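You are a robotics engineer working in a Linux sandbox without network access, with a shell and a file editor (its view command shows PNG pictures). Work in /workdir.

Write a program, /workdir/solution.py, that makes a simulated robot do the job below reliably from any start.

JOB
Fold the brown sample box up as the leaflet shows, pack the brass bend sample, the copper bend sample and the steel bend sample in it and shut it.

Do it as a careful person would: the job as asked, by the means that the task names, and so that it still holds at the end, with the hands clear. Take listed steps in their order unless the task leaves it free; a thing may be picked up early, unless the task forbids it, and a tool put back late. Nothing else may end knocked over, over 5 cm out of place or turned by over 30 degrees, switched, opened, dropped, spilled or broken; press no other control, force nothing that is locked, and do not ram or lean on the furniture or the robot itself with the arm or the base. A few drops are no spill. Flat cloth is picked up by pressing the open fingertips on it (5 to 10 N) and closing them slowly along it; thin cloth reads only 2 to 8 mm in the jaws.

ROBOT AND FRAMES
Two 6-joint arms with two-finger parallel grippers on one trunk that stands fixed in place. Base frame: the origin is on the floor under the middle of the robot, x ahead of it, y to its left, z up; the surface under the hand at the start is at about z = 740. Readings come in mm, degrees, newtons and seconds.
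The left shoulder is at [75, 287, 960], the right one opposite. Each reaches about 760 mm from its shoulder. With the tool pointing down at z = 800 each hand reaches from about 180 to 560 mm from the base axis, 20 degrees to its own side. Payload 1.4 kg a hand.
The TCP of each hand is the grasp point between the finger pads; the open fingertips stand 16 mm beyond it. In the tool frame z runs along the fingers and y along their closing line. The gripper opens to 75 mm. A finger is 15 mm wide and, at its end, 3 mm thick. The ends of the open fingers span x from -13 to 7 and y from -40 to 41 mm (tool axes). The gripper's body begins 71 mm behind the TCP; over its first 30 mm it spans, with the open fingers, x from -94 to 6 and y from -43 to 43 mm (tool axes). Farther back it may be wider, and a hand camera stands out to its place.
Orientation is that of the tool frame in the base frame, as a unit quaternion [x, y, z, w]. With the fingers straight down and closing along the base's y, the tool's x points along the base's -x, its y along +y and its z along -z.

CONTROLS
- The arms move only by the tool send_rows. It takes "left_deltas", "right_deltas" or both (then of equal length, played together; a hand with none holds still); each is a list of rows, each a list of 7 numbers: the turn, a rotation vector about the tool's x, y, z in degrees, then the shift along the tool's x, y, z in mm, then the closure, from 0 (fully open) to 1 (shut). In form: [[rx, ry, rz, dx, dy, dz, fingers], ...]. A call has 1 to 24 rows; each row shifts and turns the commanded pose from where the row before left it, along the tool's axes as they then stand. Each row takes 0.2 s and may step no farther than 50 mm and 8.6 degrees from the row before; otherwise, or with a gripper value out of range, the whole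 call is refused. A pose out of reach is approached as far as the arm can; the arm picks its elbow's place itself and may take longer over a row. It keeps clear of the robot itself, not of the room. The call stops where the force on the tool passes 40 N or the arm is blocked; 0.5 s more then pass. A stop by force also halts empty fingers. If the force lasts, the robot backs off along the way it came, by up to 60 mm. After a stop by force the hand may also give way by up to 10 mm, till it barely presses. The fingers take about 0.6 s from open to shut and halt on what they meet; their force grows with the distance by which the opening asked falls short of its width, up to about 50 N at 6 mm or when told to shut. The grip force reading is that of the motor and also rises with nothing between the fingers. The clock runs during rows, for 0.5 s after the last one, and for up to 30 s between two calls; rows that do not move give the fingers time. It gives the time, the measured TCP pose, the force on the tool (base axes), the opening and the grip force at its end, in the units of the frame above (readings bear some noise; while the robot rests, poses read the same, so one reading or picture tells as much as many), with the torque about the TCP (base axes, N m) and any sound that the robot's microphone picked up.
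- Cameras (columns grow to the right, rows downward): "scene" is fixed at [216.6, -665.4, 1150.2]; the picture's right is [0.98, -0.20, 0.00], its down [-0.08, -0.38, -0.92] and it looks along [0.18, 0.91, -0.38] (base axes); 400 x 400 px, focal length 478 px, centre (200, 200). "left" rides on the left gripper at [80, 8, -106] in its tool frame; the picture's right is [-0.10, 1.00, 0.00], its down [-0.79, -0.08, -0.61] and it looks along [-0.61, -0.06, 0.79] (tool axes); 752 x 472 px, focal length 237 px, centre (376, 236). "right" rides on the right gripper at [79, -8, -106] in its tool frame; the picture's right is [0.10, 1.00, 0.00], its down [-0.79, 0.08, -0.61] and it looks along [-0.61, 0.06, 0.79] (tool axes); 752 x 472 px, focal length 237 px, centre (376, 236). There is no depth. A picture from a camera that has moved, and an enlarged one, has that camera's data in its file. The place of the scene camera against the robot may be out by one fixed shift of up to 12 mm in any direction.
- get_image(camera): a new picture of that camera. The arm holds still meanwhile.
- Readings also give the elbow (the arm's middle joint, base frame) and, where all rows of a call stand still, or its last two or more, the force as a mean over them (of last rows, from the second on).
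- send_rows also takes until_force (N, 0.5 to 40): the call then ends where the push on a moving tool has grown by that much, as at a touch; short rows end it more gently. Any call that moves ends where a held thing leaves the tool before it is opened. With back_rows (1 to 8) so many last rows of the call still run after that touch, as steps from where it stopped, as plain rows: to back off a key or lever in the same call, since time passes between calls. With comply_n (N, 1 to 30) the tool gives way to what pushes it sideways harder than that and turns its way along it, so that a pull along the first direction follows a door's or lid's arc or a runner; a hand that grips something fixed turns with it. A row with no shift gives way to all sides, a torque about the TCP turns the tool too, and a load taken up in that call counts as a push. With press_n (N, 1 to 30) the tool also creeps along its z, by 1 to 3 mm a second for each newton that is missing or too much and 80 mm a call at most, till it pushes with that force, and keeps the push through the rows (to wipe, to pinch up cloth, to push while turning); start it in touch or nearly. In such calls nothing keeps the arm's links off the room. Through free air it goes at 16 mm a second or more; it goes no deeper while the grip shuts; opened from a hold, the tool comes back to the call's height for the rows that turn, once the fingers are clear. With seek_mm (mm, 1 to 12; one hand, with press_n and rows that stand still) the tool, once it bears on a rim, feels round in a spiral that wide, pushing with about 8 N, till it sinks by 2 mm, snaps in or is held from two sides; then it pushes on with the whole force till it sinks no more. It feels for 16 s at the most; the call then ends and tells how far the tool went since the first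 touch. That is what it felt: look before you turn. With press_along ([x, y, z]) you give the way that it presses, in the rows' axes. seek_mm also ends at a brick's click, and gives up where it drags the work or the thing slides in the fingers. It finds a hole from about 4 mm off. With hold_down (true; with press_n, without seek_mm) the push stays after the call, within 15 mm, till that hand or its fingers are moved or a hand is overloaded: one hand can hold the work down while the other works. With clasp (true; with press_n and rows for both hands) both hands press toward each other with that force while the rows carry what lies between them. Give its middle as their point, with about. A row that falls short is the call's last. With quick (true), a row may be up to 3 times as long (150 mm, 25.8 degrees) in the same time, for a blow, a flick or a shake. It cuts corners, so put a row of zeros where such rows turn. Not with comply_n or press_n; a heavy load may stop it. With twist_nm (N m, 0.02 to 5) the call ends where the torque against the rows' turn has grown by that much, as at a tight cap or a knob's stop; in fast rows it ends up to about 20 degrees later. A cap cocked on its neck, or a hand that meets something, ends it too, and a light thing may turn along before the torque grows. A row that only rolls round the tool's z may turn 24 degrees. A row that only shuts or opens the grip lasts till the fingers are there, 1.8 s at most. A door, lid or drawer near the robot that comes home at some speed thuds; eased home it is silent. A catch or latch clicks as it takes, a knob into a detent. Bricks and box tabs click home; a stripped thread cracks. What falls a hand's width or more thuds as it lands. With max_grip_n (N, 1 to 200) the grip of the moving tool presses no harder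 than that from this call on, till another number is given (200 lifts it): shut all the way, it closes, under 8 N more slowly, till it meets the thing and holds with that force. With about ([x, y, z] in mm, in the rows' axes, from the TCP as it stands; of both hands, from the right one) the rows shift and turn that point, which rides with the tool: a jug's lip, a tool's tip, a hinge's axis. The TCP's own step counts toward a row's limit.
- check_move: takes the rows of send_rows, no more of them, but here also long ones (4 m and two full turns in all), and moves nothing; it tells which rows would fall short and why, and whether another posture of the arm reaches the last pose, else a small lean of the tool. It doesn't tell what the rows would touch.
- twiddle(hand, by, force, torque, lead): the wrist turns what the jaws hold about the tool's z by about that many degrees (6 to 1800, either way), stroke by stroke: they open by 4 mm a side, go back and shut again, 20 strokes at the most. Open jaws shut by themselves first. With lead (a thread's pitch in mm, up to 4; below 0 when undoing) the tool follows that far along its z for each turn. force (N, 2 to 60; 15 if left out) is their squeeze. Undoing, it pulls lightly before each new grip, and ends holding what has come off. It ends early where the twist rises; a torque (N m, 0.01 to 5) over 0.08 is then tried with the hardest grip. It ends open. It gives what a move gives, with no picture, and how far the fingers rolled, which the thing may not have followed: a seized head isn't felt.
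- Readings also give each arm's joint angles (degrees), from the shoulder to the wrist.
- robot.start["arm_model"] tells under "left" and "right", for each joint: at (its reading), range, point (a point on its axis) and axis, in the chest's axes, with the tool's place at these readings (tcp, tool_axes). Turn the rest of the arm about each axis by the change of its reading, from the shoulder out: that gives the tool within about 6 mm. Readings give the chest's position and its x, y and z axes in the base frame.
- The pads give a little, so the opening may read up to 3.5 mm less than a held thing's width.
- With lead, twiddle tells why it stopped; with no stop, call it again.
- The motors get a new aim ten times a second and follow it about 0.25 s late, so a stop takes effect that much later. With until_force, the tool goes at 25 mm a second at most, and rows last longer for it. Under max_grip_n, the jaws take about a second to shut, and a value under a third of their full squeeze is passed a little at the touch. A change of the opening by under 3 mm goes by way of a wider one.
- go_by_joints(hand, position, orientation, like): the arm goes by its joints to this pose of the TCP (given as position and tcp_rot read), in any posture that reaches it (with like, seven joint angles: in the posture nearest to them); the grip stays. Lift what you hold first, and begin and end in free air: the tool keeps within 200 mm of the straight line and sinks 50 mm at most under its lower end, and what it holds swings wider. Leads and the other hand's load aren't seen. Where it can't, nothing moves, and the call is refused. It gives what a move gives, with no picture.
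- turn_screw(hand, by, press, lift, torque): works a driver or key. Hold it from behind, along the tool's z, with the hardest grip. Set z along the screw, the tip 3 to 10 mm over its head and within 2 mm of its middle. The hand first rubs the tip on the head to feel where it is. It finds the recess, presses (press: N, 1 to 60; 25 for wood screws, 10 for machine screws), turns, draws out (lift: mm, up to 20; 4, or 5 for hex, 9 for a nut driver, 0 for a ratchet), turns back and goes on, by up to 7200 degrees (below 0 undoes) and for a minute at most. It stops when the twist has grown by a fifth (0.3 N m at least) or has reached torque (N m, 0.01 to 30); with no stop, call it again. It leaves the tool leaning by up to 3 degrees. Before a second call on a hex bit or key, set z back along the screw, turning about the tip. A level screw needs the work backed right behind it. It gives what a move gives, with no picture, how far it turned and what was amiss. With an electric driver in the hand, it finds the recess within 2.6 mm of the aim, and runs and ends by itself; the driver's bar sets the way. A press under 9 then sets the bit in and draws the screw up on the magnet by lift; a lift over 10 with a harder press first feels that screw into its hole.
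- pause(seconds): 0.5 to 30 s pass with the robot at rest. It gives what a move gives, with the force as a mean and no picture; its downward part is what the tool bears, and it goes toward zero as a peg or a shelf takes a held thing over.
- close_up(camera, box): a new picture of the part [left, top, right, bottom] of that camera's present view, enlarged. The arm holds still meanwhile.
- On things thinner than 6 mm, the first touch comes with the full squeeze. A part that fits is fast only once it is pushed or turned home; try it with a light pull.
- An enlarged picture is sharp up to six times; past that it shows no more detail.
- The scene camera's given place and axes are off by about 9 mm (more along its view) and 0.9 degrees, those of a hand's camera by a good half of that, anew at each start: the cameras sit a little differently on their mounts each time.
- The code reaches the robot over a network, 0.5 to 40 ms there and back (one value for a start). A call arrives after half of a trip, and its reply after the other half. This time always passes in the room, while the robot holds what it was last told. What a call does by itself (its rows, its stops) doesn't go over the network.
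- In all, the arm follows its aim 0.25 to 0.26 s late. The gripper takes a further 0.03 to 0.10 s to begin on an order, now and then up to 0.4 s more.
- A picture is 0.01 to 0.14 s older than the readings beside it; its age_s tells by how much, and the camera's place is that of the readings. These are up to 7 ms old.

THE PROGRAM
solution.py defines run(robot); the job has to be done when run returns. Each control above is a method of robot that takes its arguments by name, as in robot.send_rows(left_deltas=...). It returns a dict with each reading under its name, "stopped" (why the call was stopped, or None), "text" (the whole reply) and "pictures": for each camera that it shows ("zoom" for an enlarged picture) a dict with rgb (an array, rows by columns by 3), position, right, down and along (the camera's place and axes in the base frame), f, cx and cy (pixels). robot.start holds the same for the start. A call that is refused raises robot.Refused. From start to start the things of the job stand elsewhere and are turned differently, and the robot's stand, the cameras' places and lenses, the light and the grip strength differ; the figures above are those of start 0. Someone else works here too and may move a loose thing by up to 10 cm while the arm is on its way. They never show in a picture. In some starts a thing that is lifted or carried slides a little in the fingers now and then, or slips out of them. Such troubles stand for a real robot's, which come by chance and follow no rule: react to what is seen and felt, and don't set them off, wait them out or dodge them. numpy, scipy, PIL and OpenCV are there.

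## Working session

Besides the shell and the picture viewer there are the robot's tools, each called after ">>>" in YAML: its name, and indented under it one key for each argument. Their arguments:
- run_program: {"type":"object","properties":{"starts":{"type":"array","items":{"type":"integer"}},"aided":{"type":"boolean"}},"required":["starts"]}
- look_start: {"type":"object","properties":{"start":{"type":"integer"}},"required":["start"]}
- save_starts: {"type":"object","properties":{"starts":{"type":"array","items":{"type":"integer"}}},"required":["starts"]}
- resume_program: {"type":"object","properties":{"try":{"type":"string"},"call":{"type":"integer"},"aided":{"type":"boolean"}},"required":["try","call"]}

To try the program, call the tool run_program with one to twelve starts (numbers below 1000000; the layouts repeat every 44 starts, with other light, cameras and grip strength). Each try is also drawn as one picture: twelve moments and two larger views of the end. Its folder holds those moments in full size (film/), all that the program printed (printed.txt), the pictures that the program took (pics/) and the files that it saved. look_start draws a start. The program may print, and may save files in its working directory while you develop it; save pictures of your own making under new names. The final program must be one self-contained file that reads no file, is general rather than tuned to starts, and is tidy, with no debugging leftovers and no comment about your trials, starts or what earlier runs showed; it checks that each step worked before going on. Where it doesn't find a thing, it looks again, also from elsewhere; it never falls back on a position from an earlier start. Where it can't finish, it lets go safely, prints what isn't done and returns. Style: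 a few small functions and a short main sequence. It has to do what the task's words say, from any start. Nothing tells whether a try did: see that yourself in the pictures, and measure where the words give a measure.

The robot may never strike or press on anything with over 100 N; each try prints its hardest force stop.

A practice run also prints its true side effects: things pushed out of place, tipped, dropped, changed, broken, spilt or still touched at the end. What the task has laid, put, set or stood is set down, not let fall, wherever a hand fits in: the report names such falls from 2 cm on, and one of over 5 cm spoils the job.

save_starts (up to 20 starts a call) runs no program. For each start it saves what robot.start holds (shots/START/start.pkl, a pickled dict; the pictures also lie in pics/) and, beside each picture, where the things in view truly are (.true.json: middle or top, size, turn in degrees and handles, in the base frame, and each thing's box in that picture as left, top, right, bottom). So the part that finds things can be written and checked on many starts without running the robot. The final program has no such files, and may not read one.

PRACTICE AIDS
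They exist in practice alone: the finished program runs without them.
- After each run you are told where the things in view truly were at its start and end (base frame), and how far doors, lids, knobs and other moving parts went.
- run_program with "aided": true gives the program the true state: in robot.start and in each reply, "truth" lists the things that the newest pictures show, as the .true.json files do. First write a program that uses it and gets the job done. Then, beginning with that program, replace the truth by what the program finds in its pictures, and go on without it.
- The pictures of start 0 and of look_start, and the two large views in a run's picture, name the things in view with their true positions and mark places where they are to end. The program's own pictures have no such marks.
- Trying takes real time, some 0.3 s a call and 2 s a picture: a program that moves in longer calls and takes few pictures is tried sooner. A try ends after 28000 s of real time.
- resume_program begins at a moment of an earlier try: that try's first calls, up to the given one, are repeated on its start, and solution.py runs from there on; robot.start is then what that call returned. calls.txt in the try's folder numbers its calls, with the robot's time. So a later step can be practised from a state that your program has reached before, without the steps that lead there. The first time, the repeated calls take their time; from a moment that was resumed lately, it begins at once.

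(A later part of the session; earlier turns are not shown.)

```bash
cd /workdir && cat src/g_fold.py
```

```text
# ---------------------------------------------------------------- folding

# flap: its width, and the tool's yaw for bending it
FLAPS = {'near side': (51.4, -90), 'far side': (51.4, -90), 'near wing': (43.4, -90), 'far wing': (43.4, -90),
         'tuck': (41.6, 0), 'inner wall': (48.5, 0)}


def flap(name):
    """A flap's width, the tool's yaw, a point of the crease, the way out, and which finger is the inner one."""
    width, yaw = FLAPS[name]
    _, hinge, outward, _ = PANELS[name]
    return width, yaw, vec(*hinge, 0), vec(*outward, 0), -np.sign(np.dot(outward, (-sin(yaw), cos(yaw))))


def look_at_flap(rig, arm, name, limits):
    """Measures a flap's fold from where its edge shows against the table: from outside, and from inside once it is steep."""
    _, yaw, hinge, outward, _ = flap(name)
    arm.point, arm.opening = TIP, 75
    rig.loosen(8, 3)
    for away in (48 - 20 * outward[0], -45):
        view = rig.tool(hinge + away * outward + 20 * vec(cos(yaw), sin(yaw), 0) + (0, 0, 85), yaw)
        view[0, 3] = max(view[0, 3], 240)
        look(rig, arm, arm.leaned(view), {name: limits})
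        if rig.angle(name) < 62:
            return
        limits = 50, rig.angle(name), 100


def curl(rig, arm, name, most):
    """Bends a flap further with one hand.

    The inner fingertip stands on the card inside the crease, the outer finger closes on the flap's edge,
    and the hand rolls about the inner tip. The crease keeps about half of the bend.
    """
    width, yaw, hinge, outward, inner = flap(name)
    start = max(rig.angle(name), 0)
    edge = width * cos(start) + 1.5 * sin(start)
    inset = min((71.5 if start < 10 else 68) - edge, 54)

    def step(roll, gap, squeeze=0):
        point = vec(0, inner * (gap / 2 + 2.5), 16)
        return rig.tool(hinge - outward * inset + (0, 0, CARD), yaw, inner * roll, 0, point), dict(point=point, opening=min(gap - squeeze, 75))

    level, steepest = -2.3 if start < 6 else -1.0, 32 if name in ('inner wall', 'far wing') else 26
    goal, changes = step(level, 75)
    vars(arm).update(changes)
    rig.fly(arm, raised(goal, 75))
    rig.land(arm, goal, (0, 0, -22))
    rig.press(arm, outward * (2.5 * outward[0] - 1.5) + (0, 0, -22), rows=2, hold=0)
    note('pinch', rig, arm, name, 'land')
    touch = inset + edge - 2.5
    rig.play({arm: [step(level, gap, 6) for gap in np.linspace(75, touch, 4)[1:]]}, max_grip_n=13)
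    note('pinch', rig, arm, name, 'shut')
    way = []
    for roll in np.linspace(level, steepest, 7)[1:]:
        rise = min(width * sin(start) + inset * sin(roll), width)
        way.append((roll, math.sqrt(width ** 2 - rise ** 2) + inset * cos(roll) - 1))
    rig.play({arm: [step(*place, 7) for place in way]}, max_grip_n=12)
    note('pinch', rig, arm, name, '')
    if most > 90 and steepest + math.degrees(math.asin(rise / width)) > 68:
        rig.play({arm: [step(steepest, gap, 4) for gap in np.linspace(arm.gap, inset * cos(steepest), 9)[1:]]}, 1, max_grip_n=13)
        note('pinch', rig, arm, name, '')
    way = [(steepest, arm.gap)]
    if start > 42 and most > 120:
        radius = inset * sin(steepest) + 1.5
        for angle in np.linspace(90 + steepest, most, 9)[1:]:
            across, up = inset + radius * cos(angle) + 1.5 * sin(angle), radius * sin(angle) - 1.5 * cos(angle) - 1.5
            way.append((math.degrees(math.atan2(up, across)), math.hypot(across, up) - 2.5))
        for part in (way[1:5], way[5:]):
            rig.play({arm: [step(*place, 2) for place in part]}, 1, max_grip_n=17)
            note('pinch', rig, arm, name, '')
    back = way[::-2] + [(steepest, gap) for gap in np.linspace(way[0][1], 75, 4)[1:]]
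    rig.play({arm: [step(*place, -6) for place in back]})
    rig.lift(arm, 65)
    look_at_flap(rig, arm, name, (0, start + 10, 100 if most > 90 else 40))
    note('pinch', rig, arm, name, 'end')


def bend(rig, name, enough, most, bounds):
    """Curls a flap with the left hand until it stays bent far enough."""
    width, _, hinge, outward, _ = flap(name)
    for passes in range(8):
        if arrange(rig, bounds, hinge + (width + 9) * outward) or passes == 0:
            park(rig, rig.right)
            look_at_flap(rig, rig.left, name, (0, rig.angle(name), 100))
        if rig.angle(name) >= enough:
            return
        curl(rig, rig.left, name, most)
    raise Trouble(f'the {name} does not stay bent')


def sweep(rig, name):
    """Folds a side that has its first bend far over with the flat of one finger, while the other hand holds the base down."""
    arm, holder = rig.left, rig.right
    width, yaw, hinge, outward, inner = flap(name)

    def step(angle, share=1.0, away=0.0):
        if angle < 90:
            out = width * cos(angle) + 1.5 * sin(angle)
            up = max(1, 1.5 + width * sin(angle) - np.interp(angle, [12, 40, 90], [11, 16, 11]))
            force = -outward * np.interp(angle, [40, 70, 90], [8.5, 6, 5.6]) + (0, 0, np.interp(angle, [12, 25, 35], [0, 1.2, 0]))
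        else:
            out, up = (width - 10.4) * cos(angle) + 1.5 * sin(angle), 1.5 + (width - 10.4) * sin(angle) - 1.5 * cos(angle)
            force = 5.6 * (-outward * sin(angle) + (0, 0, cos(angle)))
        goal = rig.tool(hinge + outward * (out + away) + (0, 27, up), yaw, -3 * inner, -15, (0, -inner * 37.5, 16))
        return goal, dict(push=rig.box[:3, :3] @ force * share)

    def brace(rows, force):
        return rig.ramp(holder, [holder.goal] * rows, force * outward + (0, 0, -16))

    park(rig, arm)
    holder.opening, holder.point = 0, TIP
    goal = rig.tool((-5, -51, CARD), 0, -30, -5)
    rig.fly(holder, raised(goal, 85), max_grip_n=20)
    rig.land(holder, goal, (0, 0, -16))
    arm.opening, arm.point = 75, vec(0, -inner * 37.5, 16)
    rig.loosen(3, 2)
    look(rig, arm, raised(step(rig.angle(name), away=12)[0], 70))
    start = rig.angle(name)
    rig.go(arm, raised(step(start, away=10)[0], 12), mm=15, hold=1)
    rig.go(arm, step(start, away=10)[0], mm=4, hold=1)
    rig.settle(arm, 1.5)
    rig.play({arm: [step(start, share, 10 * max(1 - 2 * share, 0)) for share in np.linspace(0, 1, 7)[1:]], holder: brace(6, 5.5 + 1.5 * outward[0])})
    rig.play({arm: [step(angle) for angle in np.linspace(start, 65, 11)[1:]]}, 1)
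    rep(rig, arm, 'half')
    rig.loosen(10, 4)
    look(rig, arm, ranges={name: (0, 65, 95)})
    reached = rig.angle(name)
    if reached > 40:
        rig.play({arm: [step(angle) for angle in np.linspace(reached, 145, 15)[1:]], holder: brace(14, 3.5 + 1.5 * outward[0])}, 1)
        reached = 145
    rep(rig, arm, 'over')
    back = [step(reached - angle, max(0, 1 - angle / 45), 0.08 * angle) for angle in np.linspace(0, 0.6 * reached, 11)[1:]]
    rig.play({arm: back, holder: brace(10, 0)})
    rig.expect(name, reached / 2, 8)
    rig.lift(arm, 55)
    rig.back_out(holder, 60)
    park(rig, holder)
    look_at_flap(rig, arm, name, (0, reached / 2, 90))


def raise_sides(rig):
    """Folds both sides up; first, while a hand fits there, it gives the front edge the slight bend that lets a finger under it."""
    bend(rig, 'inner wall', 10, 0, FOR_SIDES)
    for name in ('far side', 'near side'):
        for enough in (10, 15, 18, 20):
            if rig.angle(name) < 64:
                bend(rig, name, enough, 0, FOR_SIDES)
                sweep(rig, name)
        if rig.angle(name) < 64:
            raise Trouble(f'the {name} does not stay up')


def ear_is_in(rig, name):
    rig.expect(name, dark_fold(rig, rig.left, rig.picture(rig.left), name), 5)
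    rep(rig, rig.left, 'sees ear %.0f' % rig.angle(name))
    return rig.angle(name) > 60


def fold_ear(rig, arm, name, most):
    """Leads an ear round its upright crease with the shut fingertips, which touch it near its free end only."""
    k, (_, (u, v), _, _) = NAMES.index(name), PANELS[name]
    arm.opening, arm.point = 0, TIP

    def step(angle, force):
        angles = rig.state[ANGLES]
        angles[k] = angle
        T = folded(angles)[k]
        goal = rig.tool(at(T, (np.sign(u) * 109, v + np.sign(v) * 47, -6)), *((-90, 0, -35) if v > 0 else (85 - rig.state[PLACE[2]], 0, -40)))
        return goal, dict(push=rig.box[:3, :3] @ T[:3, 2] * force)

    goal = step(-25, 0)[0]
    rig.fly(arm, raised(goal, 55), max_grip_n=20)
    rig.go(arm, goal, mm=12)
    rig.play({arm: [step(angle, 2) for angle in np.linspace(-25, most, 21)[1:]]}, 1)
    rep(rig, arm, 'ear')
    rig.play({arm: [step(angle, 0) for angle in np.linspace(most, 45, 9)[1:]]})
    rig.lift(arm, 55)
    rig.expect(name, 0.5 * most, 5)


def fold_front_ears(rig):
    """Folds each front ear in with the right hand while the left one keeps its side from giving way."""
    arrange(rig, FOR_FRONT)
    clear_way(rig, rig.state[None, PLACE])
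    for side in ('far side', 'near side'):
        ear = side.replace('side', 'front ear')
        for _ in range(4):
            park(rig, rig.right)
            look_at_flap(rig, rig.left, side, (40, 70, 95))
            if ear_is_in(rig, ear):
                break
            straddle(rig, rig.left, side)
            stand(rig, side, 82)
            look_at_front(rig, {side: (70, 82, 92)})
            rep(rig, rig.left, 'sees side %.0f' % rig.angle(side))
            fold_ear(rig, rig.right, ear, 155)
            regrip(rig, rig.left, 74)
            rig.expect(side, 73, 5)
            park(rig, rig.right)
            rig.lift(rig.left, 75)
        else:
            raise Trouble(f'the {ear} does not stay in')


def on_arc(centre, radius, angle, force, dip=0):
    """Where a fingertip stands behind a panel that swings up toward the lid, and how it pushes."""
    way = vec(0, sin(angle), cos(angle))
    return vec(0, centre[0] - radius * cos(angle), centre[1] + radius * sin(angle)) - 1.5 * way, force * vec(0, sin(angle + dip), cos(angle + dip))


def scoop_front(rig, arm):
    """Slips a fingertip under the slightly raised front edge and bends the front wall half up."""
    arm.opening, arm.point = 75, vec(0, -37.5, 16)

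    def step(place, force, roll=-55):
        return rig.tool(place, 0, roll, 0, arm.point), dict(push=rig.box[:3, :3] @ force)

    goal = step((0, -205, 2), np.zeros(3))[0]
    rig.fly(arm, raised(goal, 70))
    height = 3.2 + rig.feel(arm, goal)
    rep(rig, arm, 'felt')
    rig.go(arm, step((0, -203, height), np.zeros(3))[0], mm=3, hold=2)
    rig.settle(arm, 0.7, 3)
    rep(rig, arm, 'front')
    rig.play({arm: [step((0, v, height), np.zeros(3), -55) for v in np.linspace(-203, -184, 6)[1:]]}, 1)
    rep(rig, arm, 'under')
    for part in np.split(np.linspace(0, 72, 13)[1:], 2):
        rig.play({arm: [step(*on_arc((-84.2, height + 1.5), 99 - angle / 8, angle, min(2.5, angle / 5)), -55 + angle / 4) for angle in part]})
        rep(rig, arm, 'up')
    rig.play({arm: [step(*on_arc((-84.2, 3), 90 + max(0, 50 - angle), angle, 0), -55 + angle / 4) for angle in np.linspace(72, 15, 8)[1:]]})
    rig.lift(arm, 70)


def straddle(rig, arm, name):
    """Holds the base down with the inner fingertip while the outer finger waits outside a side."""
    _, yaw, _, outward, inner = flap(name)
    arm.opening, arm.point = 74, vec(6, inner * 38.2, 16)
    goal = rig.tool(47 * outward + (0, 62, CARD), yaw, 2 * inner, -30, arm.point)
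    rig.fly(arm, raised(goal, 75), hold=1)
    rig.land(arm, goal, (0, 0, -15))


def regrip(rig, arm, opening, hold=0, **options):
    """Changes the opening while the inner fingertip stays where it is."""
    path = []
    for gap in np.linspace(arm.opening, opening, 8)[1:]:
        point = vec(6, np.sign(arm.point[1]) * (gap / 2 + 1.2), 16)
        path.append((pose(arm.goal[:3, :3], at(arm.goal, arm.point - point)), dict(point=point, opening=gap)))
    rig.play({arm: path}, hold, **options)


def stand(rig, side, angle=89):
    """Draws a straddled side up to an angle."""
    regrip(rig, rig.left, 26 + 2.2 * (89 - angle), 3, max_grip_n=10)
    rig.expect(side, angle, 2)
    rep(rig, rig.left, 'stood')


def front_step(rig, place, force, roll, gap):
    """The inner fingertip at a place over the front of the tray; the outer one stands a gap before and below it."""
    point = vec(0, gap / 2 + 1.2, 16)
    return rig.tool(place - vec(25, 0, 0), 0, roll, -20, point), dict(point=point, opening=gap, push=rig.box[:3, :3] @ force)


WALL_FOOT, WALL_TOP, INNER_TOP = (-84.2, 1.5), (-84.2, 52.4), (-77.3, 52.4)


def raise_front(rig, arm):
    """Pushes the front wall up against the ears."""
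    start = max(rig.angle('front wall') - 4, 4)
    goal, changes = front_step(rig, *on_arc(WALL_FOOT, 122, start, 0), -43, 0)
    vars(arm).update(changes)
    rig.fly(arm, raised(goal, 60), max_grip_n=30)
    rig.go(arm, goal, mm=12)
    under = [front_step(rig, *on_arc(WALL_FOOT, radius, start, 0), -43, 0) for radius in (110, 98, 87, 78, 78)]
    up = [front_step(rig, *on_arc(WALL_FOOT, 77, start + (88 - start) * t, min(3, 12 * t), 35), -43, min(54, 100 * t))
          for t in np.linspace(0, 1, 13)[1:]]
    rig.play({arm: under + up})
    rep(rig, arm, 'up')


def level_front(rig, arm):
    """Leads the inner wall over the ears. The finger stays near the wall's top, so that the first crease takes the bend."""
    for part in np.split(np.linspace(0, 1, 13)[1:], 3):
        rig.play({arm: [front_step(rig, *on_arc(WALL_TOP, 26, 100 + 70 * t, min(9, 3 + 20 * t), 15), -43, 54) for t in part]})
        rep(rig, arm, 'over')


def tip_front(rig, arm):
    """Presses the wall top flat and the inner wall half down. If that rests on an ear, eases off and presses farther out.

    The robot may stop the hand at the bottom of its way, which also ends the left hand's push.
    """
    def step(radius, angle, force, t):
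        return front_step(rig, on_arc(WALL_TOP, radius, angle, 0)[0], vec(0, *force), -43 + 10 * t, 54 - 6 * t)

    shares = np.linspace(0, 1, 9)[1:]
    for radius in (26, 32, 38, 42):
        try:
            rig.play({arm: [step(radius, 170 + 35 * t, (1.5, -min(13, 8 + 12 * t)), t) for t in shares]}, 1)
        except Trouble:
            rig.press(rig.left, (0, 0, -15), hold=0)
        rep(rig, arm, 'flat')
        if rig.where(arm)[2] < 38:
            return True
        rig.play({arm: [step(radius + 6 * t, 190 - 30 * t, (1.5 + 3.5 * t, -max(2, 13 - 18 * t)), 1 - t) for t in shares]}, 2)
        rep(rig, arm, 'eased')
    return False


def lock_front(rig, arm):
    """Pinches the inner wall against the front wall until its tabs snap into their slots."""
    path, clicks = [], rig.clicks
    for t in np.linspace(0, 1, 13)[1:]:
        place, force = on_arc(INNER_TOP, 21 + 5 * t, 207 + 63 * t, 11)
        _, across, up = place - (0, -86, 27) + max(0, 1 - 4 * t) * vec(0, 13, 11)
        path.append(front_step(rig, place, force * (0, 0, 1), -math.degrees(math.atan2(up, across)), math.hypot(across, up) - 1.2))
    rig.play({arm: path}, max_grip_n=30)
    rep(rig, arm, 'down')
    set_opening(rig, arm, 0, max_grip_n=200)
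    rep(rig, arm, 'shut')
    for twist in (1500, 2100, 2800, 2800, 2800):
        if arm.gap > 12:
            rock(rig, arm, -8, -1400)
        if 5 < arm.gap < 12:
            rock(rig, arm, 10, twist)
        if rig.clicks > clicks + 1:
            break
    return rig.clicks > clicks


def rock(rig, arm, roll, twist):
    """Rolls the squeezing hand about the top of the wall, which draws the inner wall down (or up) along it, and back."""
    rest, axis, pivot = arm.goal, -rig.box[:3, 0], at(rig.box, (0, -82, 52))

    def step(share):
        R = rotv(axis * math.radians(roll * share))
        push = vec(0, 0, -14 * min(1, 2 * share) * (roll > 0))
        return pose(R, pivot - R @ pivot) @ rest, dict(twist=twist * share * axis, push=push)

    rig.play({arm: [step(share) for share in (0, 0, *np.linspace(0, 1, 7))]}, 1, max_grip_n=200)
    rep(rig, arm, 'rock %d' % twist)
    rig.play({arm: [step(share) for share in (1, *np.linspace(1, 0, 5))]}, max_grip_n=14 if roll > 0 else 200)
    rep(rig, arm, 'back')


def expect_front(rig, wall, top, inner, doubt):
    for name, angle in zip(('front wall', 'wall top', 'inner wall'), (wall, top, inner)):
        rig.expect(name, angle, doubt)


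def roll_over(rig):
    """Raises the front wall and rolls the inner wall over the ears, while the left hand stands up the sides."""
    left, right = rig.left, rig.right
    if rig.angle('front wall') < 17:
        arrange(rig, FOR_FRONT)
    look_at_flap(rig, left, 'near side', (40, 70, 95))
    straddle(rig, left, 'near side')
    for _ in range(4):
        look_at_front(rig, {'front wall': (0, rig.angle('front wall'), 70)})
        if rig.angle('front wall') > 17:
            break
        scoop_front(rig, right)
        rig.expect('front wall', 30, 8)
    else:
        raise Trouble('the front wall does not come up')
    raise_front(rig, right)
    stand(rig, 'near side')
    expect_front(rig, 48, 25, 18, 8)
    level_front(rig, right)
    regrip(rig, left, 74)
    rig.lift(left, 75)
    straddle(rig, left, 'far side')
    stand(rig, 'far side')
    expect_front(rig, 48, 50, 40, 8)
    rig.locked = tip_front(rig, right) and lock_front(rig, right)
    if rig.locked:
        expect_front(rig, 90, 77, 103, 1.5)
        for ear in ('near front ear', 'far front ear'):
            rig.expect(ear, 90, 1.5)
    let_go(rig, right)
    park(rig, right)
    regrip(rig, left, 74)
    rig.lift(left, 75)


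def roll_front(rig):
    """Closes the front of the tray, and checks that it holds itself and both sides upright."""
    if not rig.locked:
        roll_over(rig)
    rig.loosen(8, 4)
    rig.left.opening, rig.left.point = 75, TIP
    walls = 'near side', 'far side', 'front wall'
    look(rig, rig.left, rig.tool((0, 20, 110), -90, 0, 0), {name: (40, 89, 92) for name in walls})
    rep(rig, rig.left, 'rolled %.0f %.0f %.0f' % tuple(map(rig.angle, walls)))
    if rig.angle('front wall') < 75 or not rig.locked:
        rig.locked = False
        expect_front(rig, min(rig.angle('front wall'), 60), 40, 60, 8)
    if not rig.locked or rig.angle('near side') + rig.angle('far side') < 158:
        raise Trouble('the front wall does not hold the sides')
    for name in walls:
        rig.expect(name, 89.5, 1)


def fold_back_ears(rig):
    left = rig.left
    arrange(rig, FOR_PACKING)
    park(rig, left)
    look_at_front(rig)
    grip_front(rig)
    rig.press(rig.right, (0, 0, -6))
    for ear in ('near back ear', 'far back ear'):
        for view in (190, 190, 170, 205):
            left.opening = 75
            rig.loosen(3, 2)
            look(rig, left, rig.tool((0, view, 110), -90, 0, -15))
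            if ear_is_in(rig, ear):
                break
            fold_ear(rig, left, ear, 185)
        else:
            raise Trouble(f'the {ear} does not stay in')
    let_go(rig, rig.right)


def pack_samples(rig):
    arrange(rig, FOR_PACKING)
    park(rig, rig.left)
    for name in SAMPLES:
        look_at_front(rig)
        pack(rig, name)
```

```bash
cd /workdir && cat src/d_rig.py src/b_box.py
```

```text
# ---------------------------------------------------------------- the robot and what it knows

PLACE, ANGLES = np.arange(54, 57), np.arange(57, 57 + len(NAMES))
PLAY = np.r_[21:27, 48:54]
FIRST_GUESS = np.r_[ARM_ERROR, ARM_ERROR, 400, 120, 15, np.zeros(len(NAMES))]
FIRST_DOUBT = np.r_[ARM_DOUBT, ARM_DOUBT, 15, 15, 4, [0.1] * len(NAMES)]


class Rig:
    """The robot, with one joint estimate of its own errors and of the box's place and folds."""

    def __init__(self, robot):
        self.robot = robot
        self.state, self.cov = FIRST_GUESS.copy(), np.diag(FIRST_DOUBT ** 2)
        self.left = Arm(robot.start, 'left', np.arange(27), self.state)
        self.right = Arm(robot.start, 'right', np.arange(27, 54), self.state)
        self.table, self.samples, self.packed, self.carried = None, {}, set(), None
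        self.clicks, self.mishaps, self.locked = 0, 0, False

    @property
    def box(self):
        return box_frame(self.state[PLACE])

    def angle(self, name):
        return self.state[ANGLES[NAMES.index(name)]]

    def forget(self, slots, value, doubt):
        self.state[slots] = value
        self.cov[slots, :] = self.cov[:, slots] = 0
        self.cov[slots, slots] = np.square(doubt)

    def expect(self, name, angle, doubt):
        self.forget(ANGLES[NAMES.index(name)], angle, doubt)

    def loosen(self, mm, degrees):
        self.cov[PLACE, PLACE] += np.square([mm, mm, degrees])

    def tool(self, *arguments):
        """A tool pose given in the box frame."""
        return self.box @ tool_pose(*arguments)

    def where(self, arm):
        return at(inv(self.box) @ arm.pose, arm.point)

    def picture(self, arm):
        return Picture(self.robot.get_image(camera=arm.name)['pictures'][arm.name])

    def send(self, orders, **options):
        """Sends lists of (pose, opening) to the arms, after asking whether they can follow."""
        first, count = 0, max(len(rows) for rows in orders.values())
        while first < count:
            call, ends, last = {}, {}, min(count, first + 24)
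            for arm, rows in orders.items():
                T, deltas = arm.ordered, []
                for k in range(first, last):
                    target, opening = rows[min(k, len(rows) - 1)]
                    step = inv(T) @ target
                    turn, shift = logr(step[:3, :3]), step[:3, 3]
                    part = 1 / max(1, np.linalg.norm(turn) / math.radians(8.5), np.linalg.norm(shift) / 49)
                    deltas.append(np.r_[np.degrees(turn * part), shift * part, np.clip(1 - opening / 75, 0, 1)].tolist())
                    T = T @ pose(rotv(turn * part), shift * part)
                call[arm.name + '_deltas'], ends[arm] = deltas, T
            verdict = self.robot.check_move(**call)['text']
            if 'short' in verdict:
                raise Trouble(verdict[:200])
            reply = self.robot.send_rows(**call, **options)
            stop = reply['stopped'] or ('a pose is out of reach' if 'out of reach' in reply['text'] else None)
            self.clicks += str(reply.get('heard')).count('click')
            for arm in (self.left, self.right):
                arm.take(reply)
                arm.ordered = arm.reading if stop else ends.get(arm, arm.ordered)
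            if not stop:
                first = last
            elif 'left the tool' in stop:
                first, count = first + int(re.search(r'row (\d+)', stop).group(1)) - 1, count + 2
                for arm in {self.left, self.right} - set(orders):
                    self.send({arm: [(arm.order(), arm.opening)] * 3})
            else:
                for arm in orders if 'out of reach' in reply['text'] else ():
                    self.stay(arm.name, reply)
                raise Trouble(stop)

    def stay(self, hand, reply):
        """Orders the pose that a hand is in; after a call that fell short, its last order is unknown."""
        with contextlib.suppress(self.robot.Refused):
            self.robot.go_by_joints(hand=hand, position=reply[hand + '_position'], orientation=reply[hand + '_tcp_rot'],
                                    like=reply[hand + '_joint angles'])

    def play(self, paths, hold=0, **options):
        """Moves arms along paths. A step is a pose, or a pose with new push, point or opening."""
        orders = {arm: [] for arm in paths}
        try:
            for arm, rows in orders.items():
                for step in paths[arm]:
                    goal, changes = step if isinstance(step, tuple) else (step, {})
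                    vars(arm).update(changes)
                    arm.head_for(goal)
                    rows.append((arm.order(), arm.opening))
                rows += rows[-1:] * hold
            self.send(orders, **options)
        except Trouble:
            for arm in paths:
                arm.relax()
            raise

    def go(self, arm, goal, mm=30, degrees=7, hold=0, **options):
        self.play({arm: between(arm.goal, goal, mm, degrees)}, hold, **options)

    def fly(self, arm, goal, hold=0, **options):
        """Goes to a pose through free air, by the joints, and no lower than on the straight line."""
        line = between(arm.goal, goal, 32, 6.5)
        joints = np.linspace(arm.aim, arm.solve(goal, EASY)[0], len(line) + 1)[1:-1]
        path = [raised(T, max(0, (at(straight, TIP) - at(T, TIP))[2])) for T, straight in zip(map(arm.real, joints), line)]
        self.play({arm: path + [goal]}, hold, **options)

    def ramp(self, arm, goals, force):
        """A path on which the push changes evenly to a force given in the box frame."""
        change = self.box[:3, :3] @ force - arm.push
        return [(goal, dict(push=arm.push + change * (k + 1) / len(goals))) for k, goal in enumerate(goals)]

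    def press(self, arm, force, goal=None, mm=3, rows=4, hold=1):
        goals = between(arm.goal, arm.goal if goal is None else goal, mm, 3, arm.point, rows)
        self.play({arm: self.ramp(arm, goals, force)}, hold)

    def settle(self, arm, tolerance=1.0, tries=2):
        """Takes up what friction has left between the tool and its goal."""
        for _ in range(tries):
            if np.linalg.norm(at(arm.pose, arm.point) - at(arm.goal, arm.point)) < tolerance:
                return
            miss = arm.aim - arm.q
            off = abs(miss) > math.radians(0.08)
            short = off & (miss * arm.lead > 0)
            arm.bias = np.clip(arm.bias + 0.8 * miss * short, -0.02, 0.02)
            arm.lead = np.where(off & ~short, np.sign(miss), arm.lead)
            self.send({arm: [(arm.order(), arm.opening)] * 2})

    def land(self, arm, goal, force):
        """Sets the tool down by position and only then builds up a push, which would drive it aside in the air."""
        self.go(arm, raised(goal, 9), mm=20, hold=2)
        self.settle(arm, 1.5)
        self.go(arm, raised(goal, -5), mm=3.5, hold=1)
        self.press(arm, force, goal, rows=5)

    def feel(self, arm, goal):
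        """How much higher than a pose the tool really meets what lies under it."""
        self.go(arm, raised(goal, 10), mm=15, hold=2)
        self.settle(arm, 1.5)
        self.go(arm, raised(goal, -9), mm=3, hold=2)
        return (at(arm.pose, arm.point) - at(goal, arm.point))[2]

    def lift(self, arm, height):
        if arm.push.any():
            self.press(arm, np.zeros(3), hold=0)
        self.go(arm, raised(arm.goal, height), mm=15)

    def back_out(self, arm, length):
        """Draws the fingers back along their length."""
        if arm.push.any():
            self.press(arm, np.zeros(3), hold=0)
        self.go(arm, arm.goal @ pose(np.eye(3), (0, 0, -length)), mm=15)


# ---------------------------------------------------------------- seeing the box

def seen_from(eye, state):
    return inv(eye.view(state[eye.slots])) @ box_frame(state[PLACE])


def edge_slopes(rig, eye, picture, which, normals):
    """How far each rim point moves along its normal with each number of the state."""
    view = seen_from(eye, rig.state)
    poses = view @ folded(rig.state[ANGLES])
    points = rim_in(poses, which)
    pull = np.c_[normals, -(normals * points[:, :2]).sum(1) / points[:, 2]] * picture.f / points[:, 2:]
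    slopes = np.zeros((len(which), len(rig.state)))
    for slot in np.r_[eye.slots, PLACE]:
        nudged = rig.state.copy()
        nudged[slot] += 0.01
        slopes[:, slot] = ((at(seen_from(eye, nudged) @ inv(view), points) - points) * pull).sum(1) / 0.01
    for k, name in enumerate(NAMES[1:], 1):
        point, axis = crease(name)
        swing = np.cross(poses[k, :3, :3] @ axis, points - at(poses[k], point))
        slopes[:, ANGLES[k]] = np.radians((swing * pull).sum(1)) * CARRIES[k, RIM_PANEL[which]]
    return slopes


def best_angle(rig, eye, picture, panels, low, likely, high):
    """The fold of some panels at which most of the box's outline lies on edges in the picture."""
    view, angles = seen_from(eye, rig.state), rig.state[ANGLES]
    tried, scores = np.arange(low, high + 1, 1.5), []
    for angle in tried:
        angles[panels] = angle
        _, pixels, normals = silhouette(picture, view @ folded(angles), CARRIES[panels].any(0))
        offsets = find_edges(picture, pixels, normals, 3)
        on_table = picture.read(picture.table.view(np.uint8), pixels - 3 * normals)
        scores.append(np.nansum(1 / (1 + offsets ** 2)) - 0.5 * on_table.sum() - 0.04 * abs(angle - likely))
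    return tried[np.argmax(scores)]


def fit_box(rig, eye, picture, ranges=None, place=None):
    """Fits the whole estimate to a picture, setting out from a place of the box if one is given.

    ranges gives the least, likely and most of uncertain folds, by a name or by the names of folds that go alike.
    Returns the number of outline points that then lie on an edge, and of those that miss.
    """
    ranges = [([NAMES.index(name) for name in np.atleast_1d(names)], limits) for names, limits in (ranges or {}).items()]
    rig.forget(PLAY, 0, ARM_DOUBT[-1])
    for unsure, (_, likely, _) in ranges:
        rig.forget(ANGLES[unsure], likely, 8)
    prior, firmness = rig.state.copy(), np.linalg.inv(rig.cov)
    panels = ~CARRIES[[k for unsure, _ in ranges for k in unsure]].any(0)
    if place is not None:
        rig.state[PLACE] = place
    for reach in (12, 8, 5, 3, 2) if place is None else (20, 12, 8, 5, 3, 2):
        if reach == 3:
            for unsure, limits in ranges:
                prior[ANGLES[unsure]] = rig.state[ANGLES[unsure]] = best_angle(rig, eye, picture, unsure, *limits)
            panels[:] = True
        which, pixels, normals = silhouette(picture, seen_from(eye, rig.state) @ folded(rig.state[ANGLES]), panels)
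        offsets = find_edges(picture, pixels, normals, reach)
        found = np.isfinite(offsets)
        slopes, change = edge_slopes(rig, eye, picture, which[found], normals[found]), np.zeros(len(prior))
        for _ in range(4):
            misses = offsets[found] - slopes @ change
            weighed = slopes.T / (1 + (misses / (0.3 + reach / 6)) ** 2) / 1.2 ** 2
            total = firmness + weighed @ slopes
            change += np.linalg.solve(total, weighed @ misses - firmness @ (rig.state + change - prior))
        rig.state += change
    rig.cov = np.linalg.inv(total)
    rig.forget(PLAY, 0, ARM_DOUBT[-1])
    astray = picture.read(picture.table.view(np.uint8), pixels - 3 * normals) | picture.read(picture.card.view(np.uint8), pixels + 3 * normals)
    return int((abs(misses) < 1.2).sum()), int((astray[~found] > 0).sum())


def search_box(rig, eye, picture, shifts, turns):
    """The place, among shifts and turns of the present one, at which the outline fits the picture best."""
    view, place = inv(eye.view(rig.state[eye.slots])), rig.state[PLACE]
    poses = folded(rig.state[ANGLES])
    grid = np.mgrid[-150:151:14, -210:351:14, 3:4].reshape(3, -1).T.astype(float)
    cells = np.clip((grid[:, :2] + (140, 200)) * 4, 0, (1119, 2199)).astype(int)
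    labels = LABELS[cells[:, 1], cells[:, 0]].astype(int)
    T = poses[labels[labels > 0] - 1]
    points = np.einsum('nij,nj->ni', T[:, :3, :3], grid[labels > 0]) + T[:, :3, 3]
    worth = cv2.GaussianBlur(picture.card - picture.table.astype(np.float32), (0, 0), 2)
    offsets = np.array([(x, y, 0) for x in shifts[0] for y in shifts[1]], float)
    scores = [picture.read(worth, picture.pixels(at(view, at(box_frame(place + (0, 0, turn)), points) + offsets[:, None]))).sum(1)
              for turn in turns]
    turn, offset = np.unravel_index(np.argmax(scores), np.shape(scores))
    return place + offsets[offset] + (0, 0, turns[turn])


def dark_fold(rig, eye, picture, name):
    """The fold at which an ear shows as a dark patch on the lighter card behind it; 0 if it doesn't."""
    k, angles, shade = NAMES.index(name), rig.state[ANGLES], np.log(picture.rgb.sum(2))
    which = np.nonzero((RIM_PANEL == k) & (abs(RIM[:, 1]) > 97))[0]
    found = [(0.65, 0)]
    for angles[k] in range(46, 112, 2):
        poses = seen_from(eye, rig.state) @ folded(angles)
        points = rim_in(poses, which)
        pixels = picture.pixels(points)
        way = picture.pixels(points + RIM_WAY[which] @ poses[k, :3, :3].T) - pixels
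        normals = way[:, ::-1] * (1, -1) / np.linalg.norm(way, axis=1)[:, None]
        normals *= np.sign(((pixels - pixels.mean(0)) * normals).sum(1))[:, None]
        for shift in itertools.product((-3, 0, 3), repeat=2):
            inner, outer = pixels + shift - 3 * normals, pixels + shift + 3 * normals
            step = np.clip((picture.read(shade, outer, 1) - picture.read(shade, inner, 1)) / 0.2, -1, 1)
            found.append((abs(np.mean(step * picture.read(picture.card.view(np.uint8), inner))), angles[k]))
    return max(found)[1]


def find_fingertips(brightest, guesses):
    """The pixels of both open fingertips in the brightest of several pictures, where only the fingers are dark."""
    tips = []
    for corner in guesses.astype(int) - (30, 25):
        patch = cv2.resize(brightest[corner[1]:corner[1] + 60, corner[0]:corner[0] + 60], None, fx=5, fy=5, interpolation=cv2.INTER_CUBIC)
        level = (np.percentile(patch[-40:], 15) + np.percentile(patch[:100], 30)) / 2
        for _ in range(2):
            labels = cv2.connectedComponents((patch < level).astype(np.uint8))[1]
            rows, columns = np.nonzero(labels == np.bincount(labels[-1], minlength=2)[1:].argmax() + 1)
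            top = rows.min()
            column = int(round(columns[rows < top + 8].mean()))
            level = (np.median(patch[top + 25:top + 35, column - 3:column + 4])
                     + np.median(patch[max(0, top - 25):max(1, top - 12), column - 10:column + 11])) / 2
        tips.append(corner + vec(column + 0.5, top) / 5 - 0.5)
    return np.array(tips)


def fit_fingertips(rig, arm, picture):
    """Finds how the hand's camera sits, from where it shows the fingertips."""
    def expected(state):
        return picture.pixels(at(inv(arm.lens(state[arm.slots])), FINGERTIPS)).ravel()

    misses = find_fingertips(arm.brightest, expected(rig.state).reshape(2, 2)).ravel() - expected(rig.state)
    slopes = np.array([expected(rig.state + nudge) - expected(rig.state) for nudge in np.eye(len(rig.state)) * 0.01]).T / 0.01
    gain = rig.cov @ slopes.T @ np.linalg.inv(slopes @ rig.cov @ slopes.T + np.eye(4) * 0.4 ** 2)
    rig.state += gain @ misses
    rig.cov -= gain @ slopes @ rig.cov


# ---------------------------------------------------------------- the box

CARD = 3.0
MIDDLE = vec(0, 72, 0)


def mirrored(outline):
    return [(-u, v) for u, v in reversed(outline)]


def whole(half):
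    return half + mirrored(half)


def strip(u, v0, v1):
    return whole([(u, v0), (u, v1)])


SIDE = [(79, -80.6), (130.4, -80.6), (130.4, 80.6), (79, 80.6)]
FRONT_EAR = [(82.5, -140), (118.5, -140), (128.5, -120), (128.5, -80.6), (82.5, -80.6)]
BACK_EAR = [(82.5, 80.6), (128.5, 80.6), (128.5, 118.5), (118.5, 138.5), (82.5, 138.5)]
WING = [(74.6, 140), (80, 140.5), (90, 145), (100, 155), (110, 172), (118, 188), (118, 269), (74.6, 285)]
INNER = [(27, -190.5), (28, -193.5), (59, -193.5), (60, -190.5), (74, -190.5), (77, -142)]
SLOT = [(25.5, -80), (62, -80), (62, -75), (25.5, -75)]

# name: the panel it hangs on, a point of its crease, the way it points when flat, its outline
PANELS = {
    'base': (None, (0, 0), (0, 1), strip(79, -84.2, 84.2)),
    'near side': ('base', (-79, 0), (-1, 0), mirrored(SIDE)),
    'far side': ('base', (79, 0), (1, 0), SIDE),
    'near front ear': ('near side', (-105.5, -80.6), (0, -1), mirrored(FRONT_EAR)),
    'far front ear': ('far side', (105.5, -80.6), (0, -1), FRONT_EAR),
    'near back ear': ('near side', (-105.5, 80.6), (0, 1), mirrored(BACK_EAR)),
    'far back ear': ('far side', (105.5, 80.6), (0, 1), BACK_EAR),
    'front wall': ('base', (0, -84.2), (0, -1), strip(80.5, -135.1, -84.2)),
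    'wall top': ('front wall', (0, -135.1), (0, -1), strip(77, -142, -135.1)),
    'inner wall': ('wall top', (-18, -142), (0, -1), whole(INNER)),
    'back wall': ('base', (0, 84.2), (0, 1), strip(79, 84.2, 135.1)),
    'lid': ('back wall', (0, 135.1), (0, 1), strip(74.6, 135.1, 293.4)),
    'near wing': ('lid', (-74.6, 228), (-1, 0), mirrored(WING)),
    'far wing': ('lid', (74.6, 228), (1, 0), WING),
    'tuck': ('lid', (0, 293.4), (0, 1), whole([(70, 293.4), (58.5, 335)])),
}
NAMES = list(PANELS)


def panel_map():
    """Which panel lies at each quarter mm of the flat blank, counted from 1."""
    labels = np.zeros((2200, 1120), np.uint8)
    shapes = [(k + 1, panel[3]) for k, panel in enumerate(PANELS.values())]
    for label, outline in shapes + [(0, SLOT), (0, mirrored(SLOT))]:
        cv2.fillPoly(labels, [np.round((np.array(outline) + (140, 200)) * 4).astype(np.int32)], label)
    return labels


def rim_points(step=5.0):
    """Points on both faces along all edges: place, direction of the edge, panel."""
    rows = []
    shapes = [(k, panel[3]) for k, panel in enumerate(PANELS.values())]
    for k, outline in shapes + [(0, SLOT), (0, mirrored(SLOT))]:
        for a, b in zip(np.array(outline, float), np.roll(outline, -1, 0)):
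            length = np.linalg.norm(b - a)
            count = int((length - 2) / step)
            for t in (np.arange(count) + 0.5) / max(count, 1):
                rows += [[*(a + t * (b - a)), z, *(b - a) / length, 0, k] for z in (0, CARD)]
    rows = np.array(rows)
    return rows[:, :3], rows[:, 3:6], rows[:, 6].astype(int)


LABELS = panel_map()
RIM, RIM_WAY, RIM_PANEL = rim_points()


def crease(name):
    """A point on a panel's crease and the axis that folds it up, on the flat blank."""
    _, (u, v), (du, dv), _ = PANELS[name]
    return vec(u, v, CARD / 2), vec(dv, -du, 0)


def folded(angles):
    """The pose of each panel in the box frame."""
    poses = [np.eye(4)]
    for name, angle in zip(NAMES[1:], angles[1:]):
        point, axis = crease(name)
        R = rotv(axis * math.radians(angle))
        poses.append(poses[NAMES.index(PANELS[name][0])] @ pose(R, point - R @ point))
    return np.array(poses)


def carries(name, other):
    return other is not None and (other == name or carries(name, PANELS[other][0]))


CARRIES = np.array([[carries(a, b) for b in NAMES] for a in NAMES])


def box_frame(place):
    return pose(rot(z=place[2]), [place[0], place[1], TABLE])


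# ---------------------------------------------------------------- pictures

class Picture:
    """A camera picture, its colours evened out by the green of the table."""

    def __init__(self, data):
        self.f, self.centre = data['f'], vec(data['cx'], data['cy']) - 0.5
        self.given = axes_pose([data['right'], data['down'], data['along']], data['position'])
        rgb = cv2.GaussianBlur(data['rgb'].astype(np.float32), (0, 0), 0.7) + 1
        table = rgb[(rgb[..., 1] > 1.12 * rgb[..., 0]) & (rgb[..., 1] > rgb[..., 2]) & (rgb[..., 1] > 60)]
        if len(table) > 2000:
            rgb *= (vec(0.76, 1, 0.86) / np.median(table / table[:, 1:2], 0)).astype(np.float32)
        self.rgb = rgb
        red, green, blue = np.moveaxis(rgb, 2, 0)
        self.card = (red > 1.08 * green) & (red < 1.5 * green) & (blue < 0.87 * green) & (blue > 0.52 * green) & (red > 40)
        self.table = (red < 0.9 * green) & (blue < green) & (green > 32)
        self.white = self.metal('steel') & (green > 100)
        self.redness = red - green

    def metal(self, name):
        red, green, blue = np.moveaxis(self.rgb, 2, 0)
        yellowish = blue < 1.24 * green - 0.5 * red
        return {'brass': yellowish & (blue < 0.58 * green) & (red > 30), 'copper': ~yellowish & (red > 1.45 * green) & (red > 45),
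                'steel': (blue > 0.93 * green) & (red > 0.87 * green) & (red < 1.12 * green) & (green > 30)}[name]

    def pixels(self, points):
        return self.centre + self.f * points[..., :2] / np.maximum(points[..., 2:], 1e-3)

    def rays(self, pixels):
        return np.concatenate([(pixels - self.centre) / self.f, np.ones_like(pixels[..., :1])], -1)

    def read(self, layer, pixels, order=0):
        return map_coordinates(layer, [pixels[..., 1], pixels[..., 0]], order=order)

    def from_above(self, view, layer, grid, height=0.0):
        """A layer of the picture, laid onto a level grid of places; 0 where the camera doesn't see them well."""
        points = at(inv(view), np.insert(grid, 2, TABLE + height, -1))
        seen = (points[..., 2] > 30) & (np.linalg.norm(points, axis=-1) < 2.4 * (view[2, 3] - TABLE))
        return self.read(layer.astype(np.float32), self.pixels(points), 1) * seen


def covered(poses, rays):
    """Which rays from the camera meet a panel; the panels' poses are in the camera's frame."""
    hit = np.zeros(len(rays), bool)
    for k, T in enumerate(poses):
        eye, ways = inv(T)[:3, 3], rays @ T[:3, :3]
        for z in (0, CARD / 2, CARD):
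            depth = (z - eye[2]) / (ways[:, 2] + 1e-12)
            cell = np.clip((eye[:2] + depth[:, None] * ways[:, :2] + (140.1, 200.1)) * 4, 0, (1119, 2199)).astype(int)
            hit |= (depth > 0) & (LABELS[cell[:, 1], cell[:, 0]] == k + 1)
    return hit


def rim_in(poses, which):
    T = poses[RIM_PANEL[which]]
    return np.einsum('nij,nj->ni', T[:, :3, :3], RIM[which]) + T[:, :3, 3]


def silhouette(picture, poses, panels):
    """The rim points of these panels that bound the box in a picture, their pixels and outward normals."""
    which = np.nonzero(panels[RIM_PANEL])[0]
    points = rim_in(poses, which)
    pixels = picture.pixels(points)
    way = picture.pixels(points + np.einsum('nij,nj->ni', poses[RIM_PANEL[which], :3, :3], RIM_WAY[which])) - pixels
    normals = way[:, ::-1] * (1, -1) / (np.linalg.norm(way, axis=1)[:, None] + 1e-9)
    inside = (points[:, 2] > 30) & (pixels > 4).all(1) & (pixels < np.array(picture.card.shape[::-1]) - 5).all(1)
    which, pixels, normals = which[inside], pixels[inside], normals[inside]
    step = normals * (0.35 * picture.f / points[inside, 2:])
    ahead, behind = (covered(poses, picture.rays(pixels + way * step)) for way in (1, -1))
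    normals[ahead] *= -1
    keep = (ahead != behind) & ~covered(poses, picture.rays(pixels + 4.5 * normals))
    return which[keep], pixels[keep], normals[keep]


def find_edges(picture, pixels, normals, reach):
    """How far along each normal the nearest edge from card to table lies, or nan."""
    offsets = np.arange(-reach - 3, reach + 3.1, 0.5)
    line = pixels[:, None] + normals[:, None] * offsets[:, None]
    card, table = (picture.read(layer.view(np.uint8), line) > 0 for layer in (picture.card, picture.table))
    redness = picture.read(picture.redness, line, 1)
    fall = redness[:, 3:-9] + redness[:, 4:-8] - redness[:, 8:-4] - redness[:, 9:-3]
    score = fall * ((card[:, :-12] | card[:, 2:-10]) & (table[:, 12:] | table[:, 10:-2]))
    best = (score * (1 - 0.4 * abs(offsets[6:-6]) / reach)).argmax(1).clip(2, fall.shape[1] - 3)
    near = best[:, None] + np.arange(-2, 3)
    best = np.take_along_axis(near, np.take_along_axis(fall, near, 1).argmax(1)[:, None], 1)[:, 0].clip(1, fall.shape[1] - 2)
    before, peak, after = (fall[np.arange(len(best)), best + k] for k in (-1, 0, 1))
    shift = np.clip(0.5 * (after - before) / np.maximum(2 * peak - before - after, 1e-3), -1, 1)
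    return np.where(score.max(1, initial=0) > 15, offsets[6:-6][best] + 0.5 * shift, np.nan)
```

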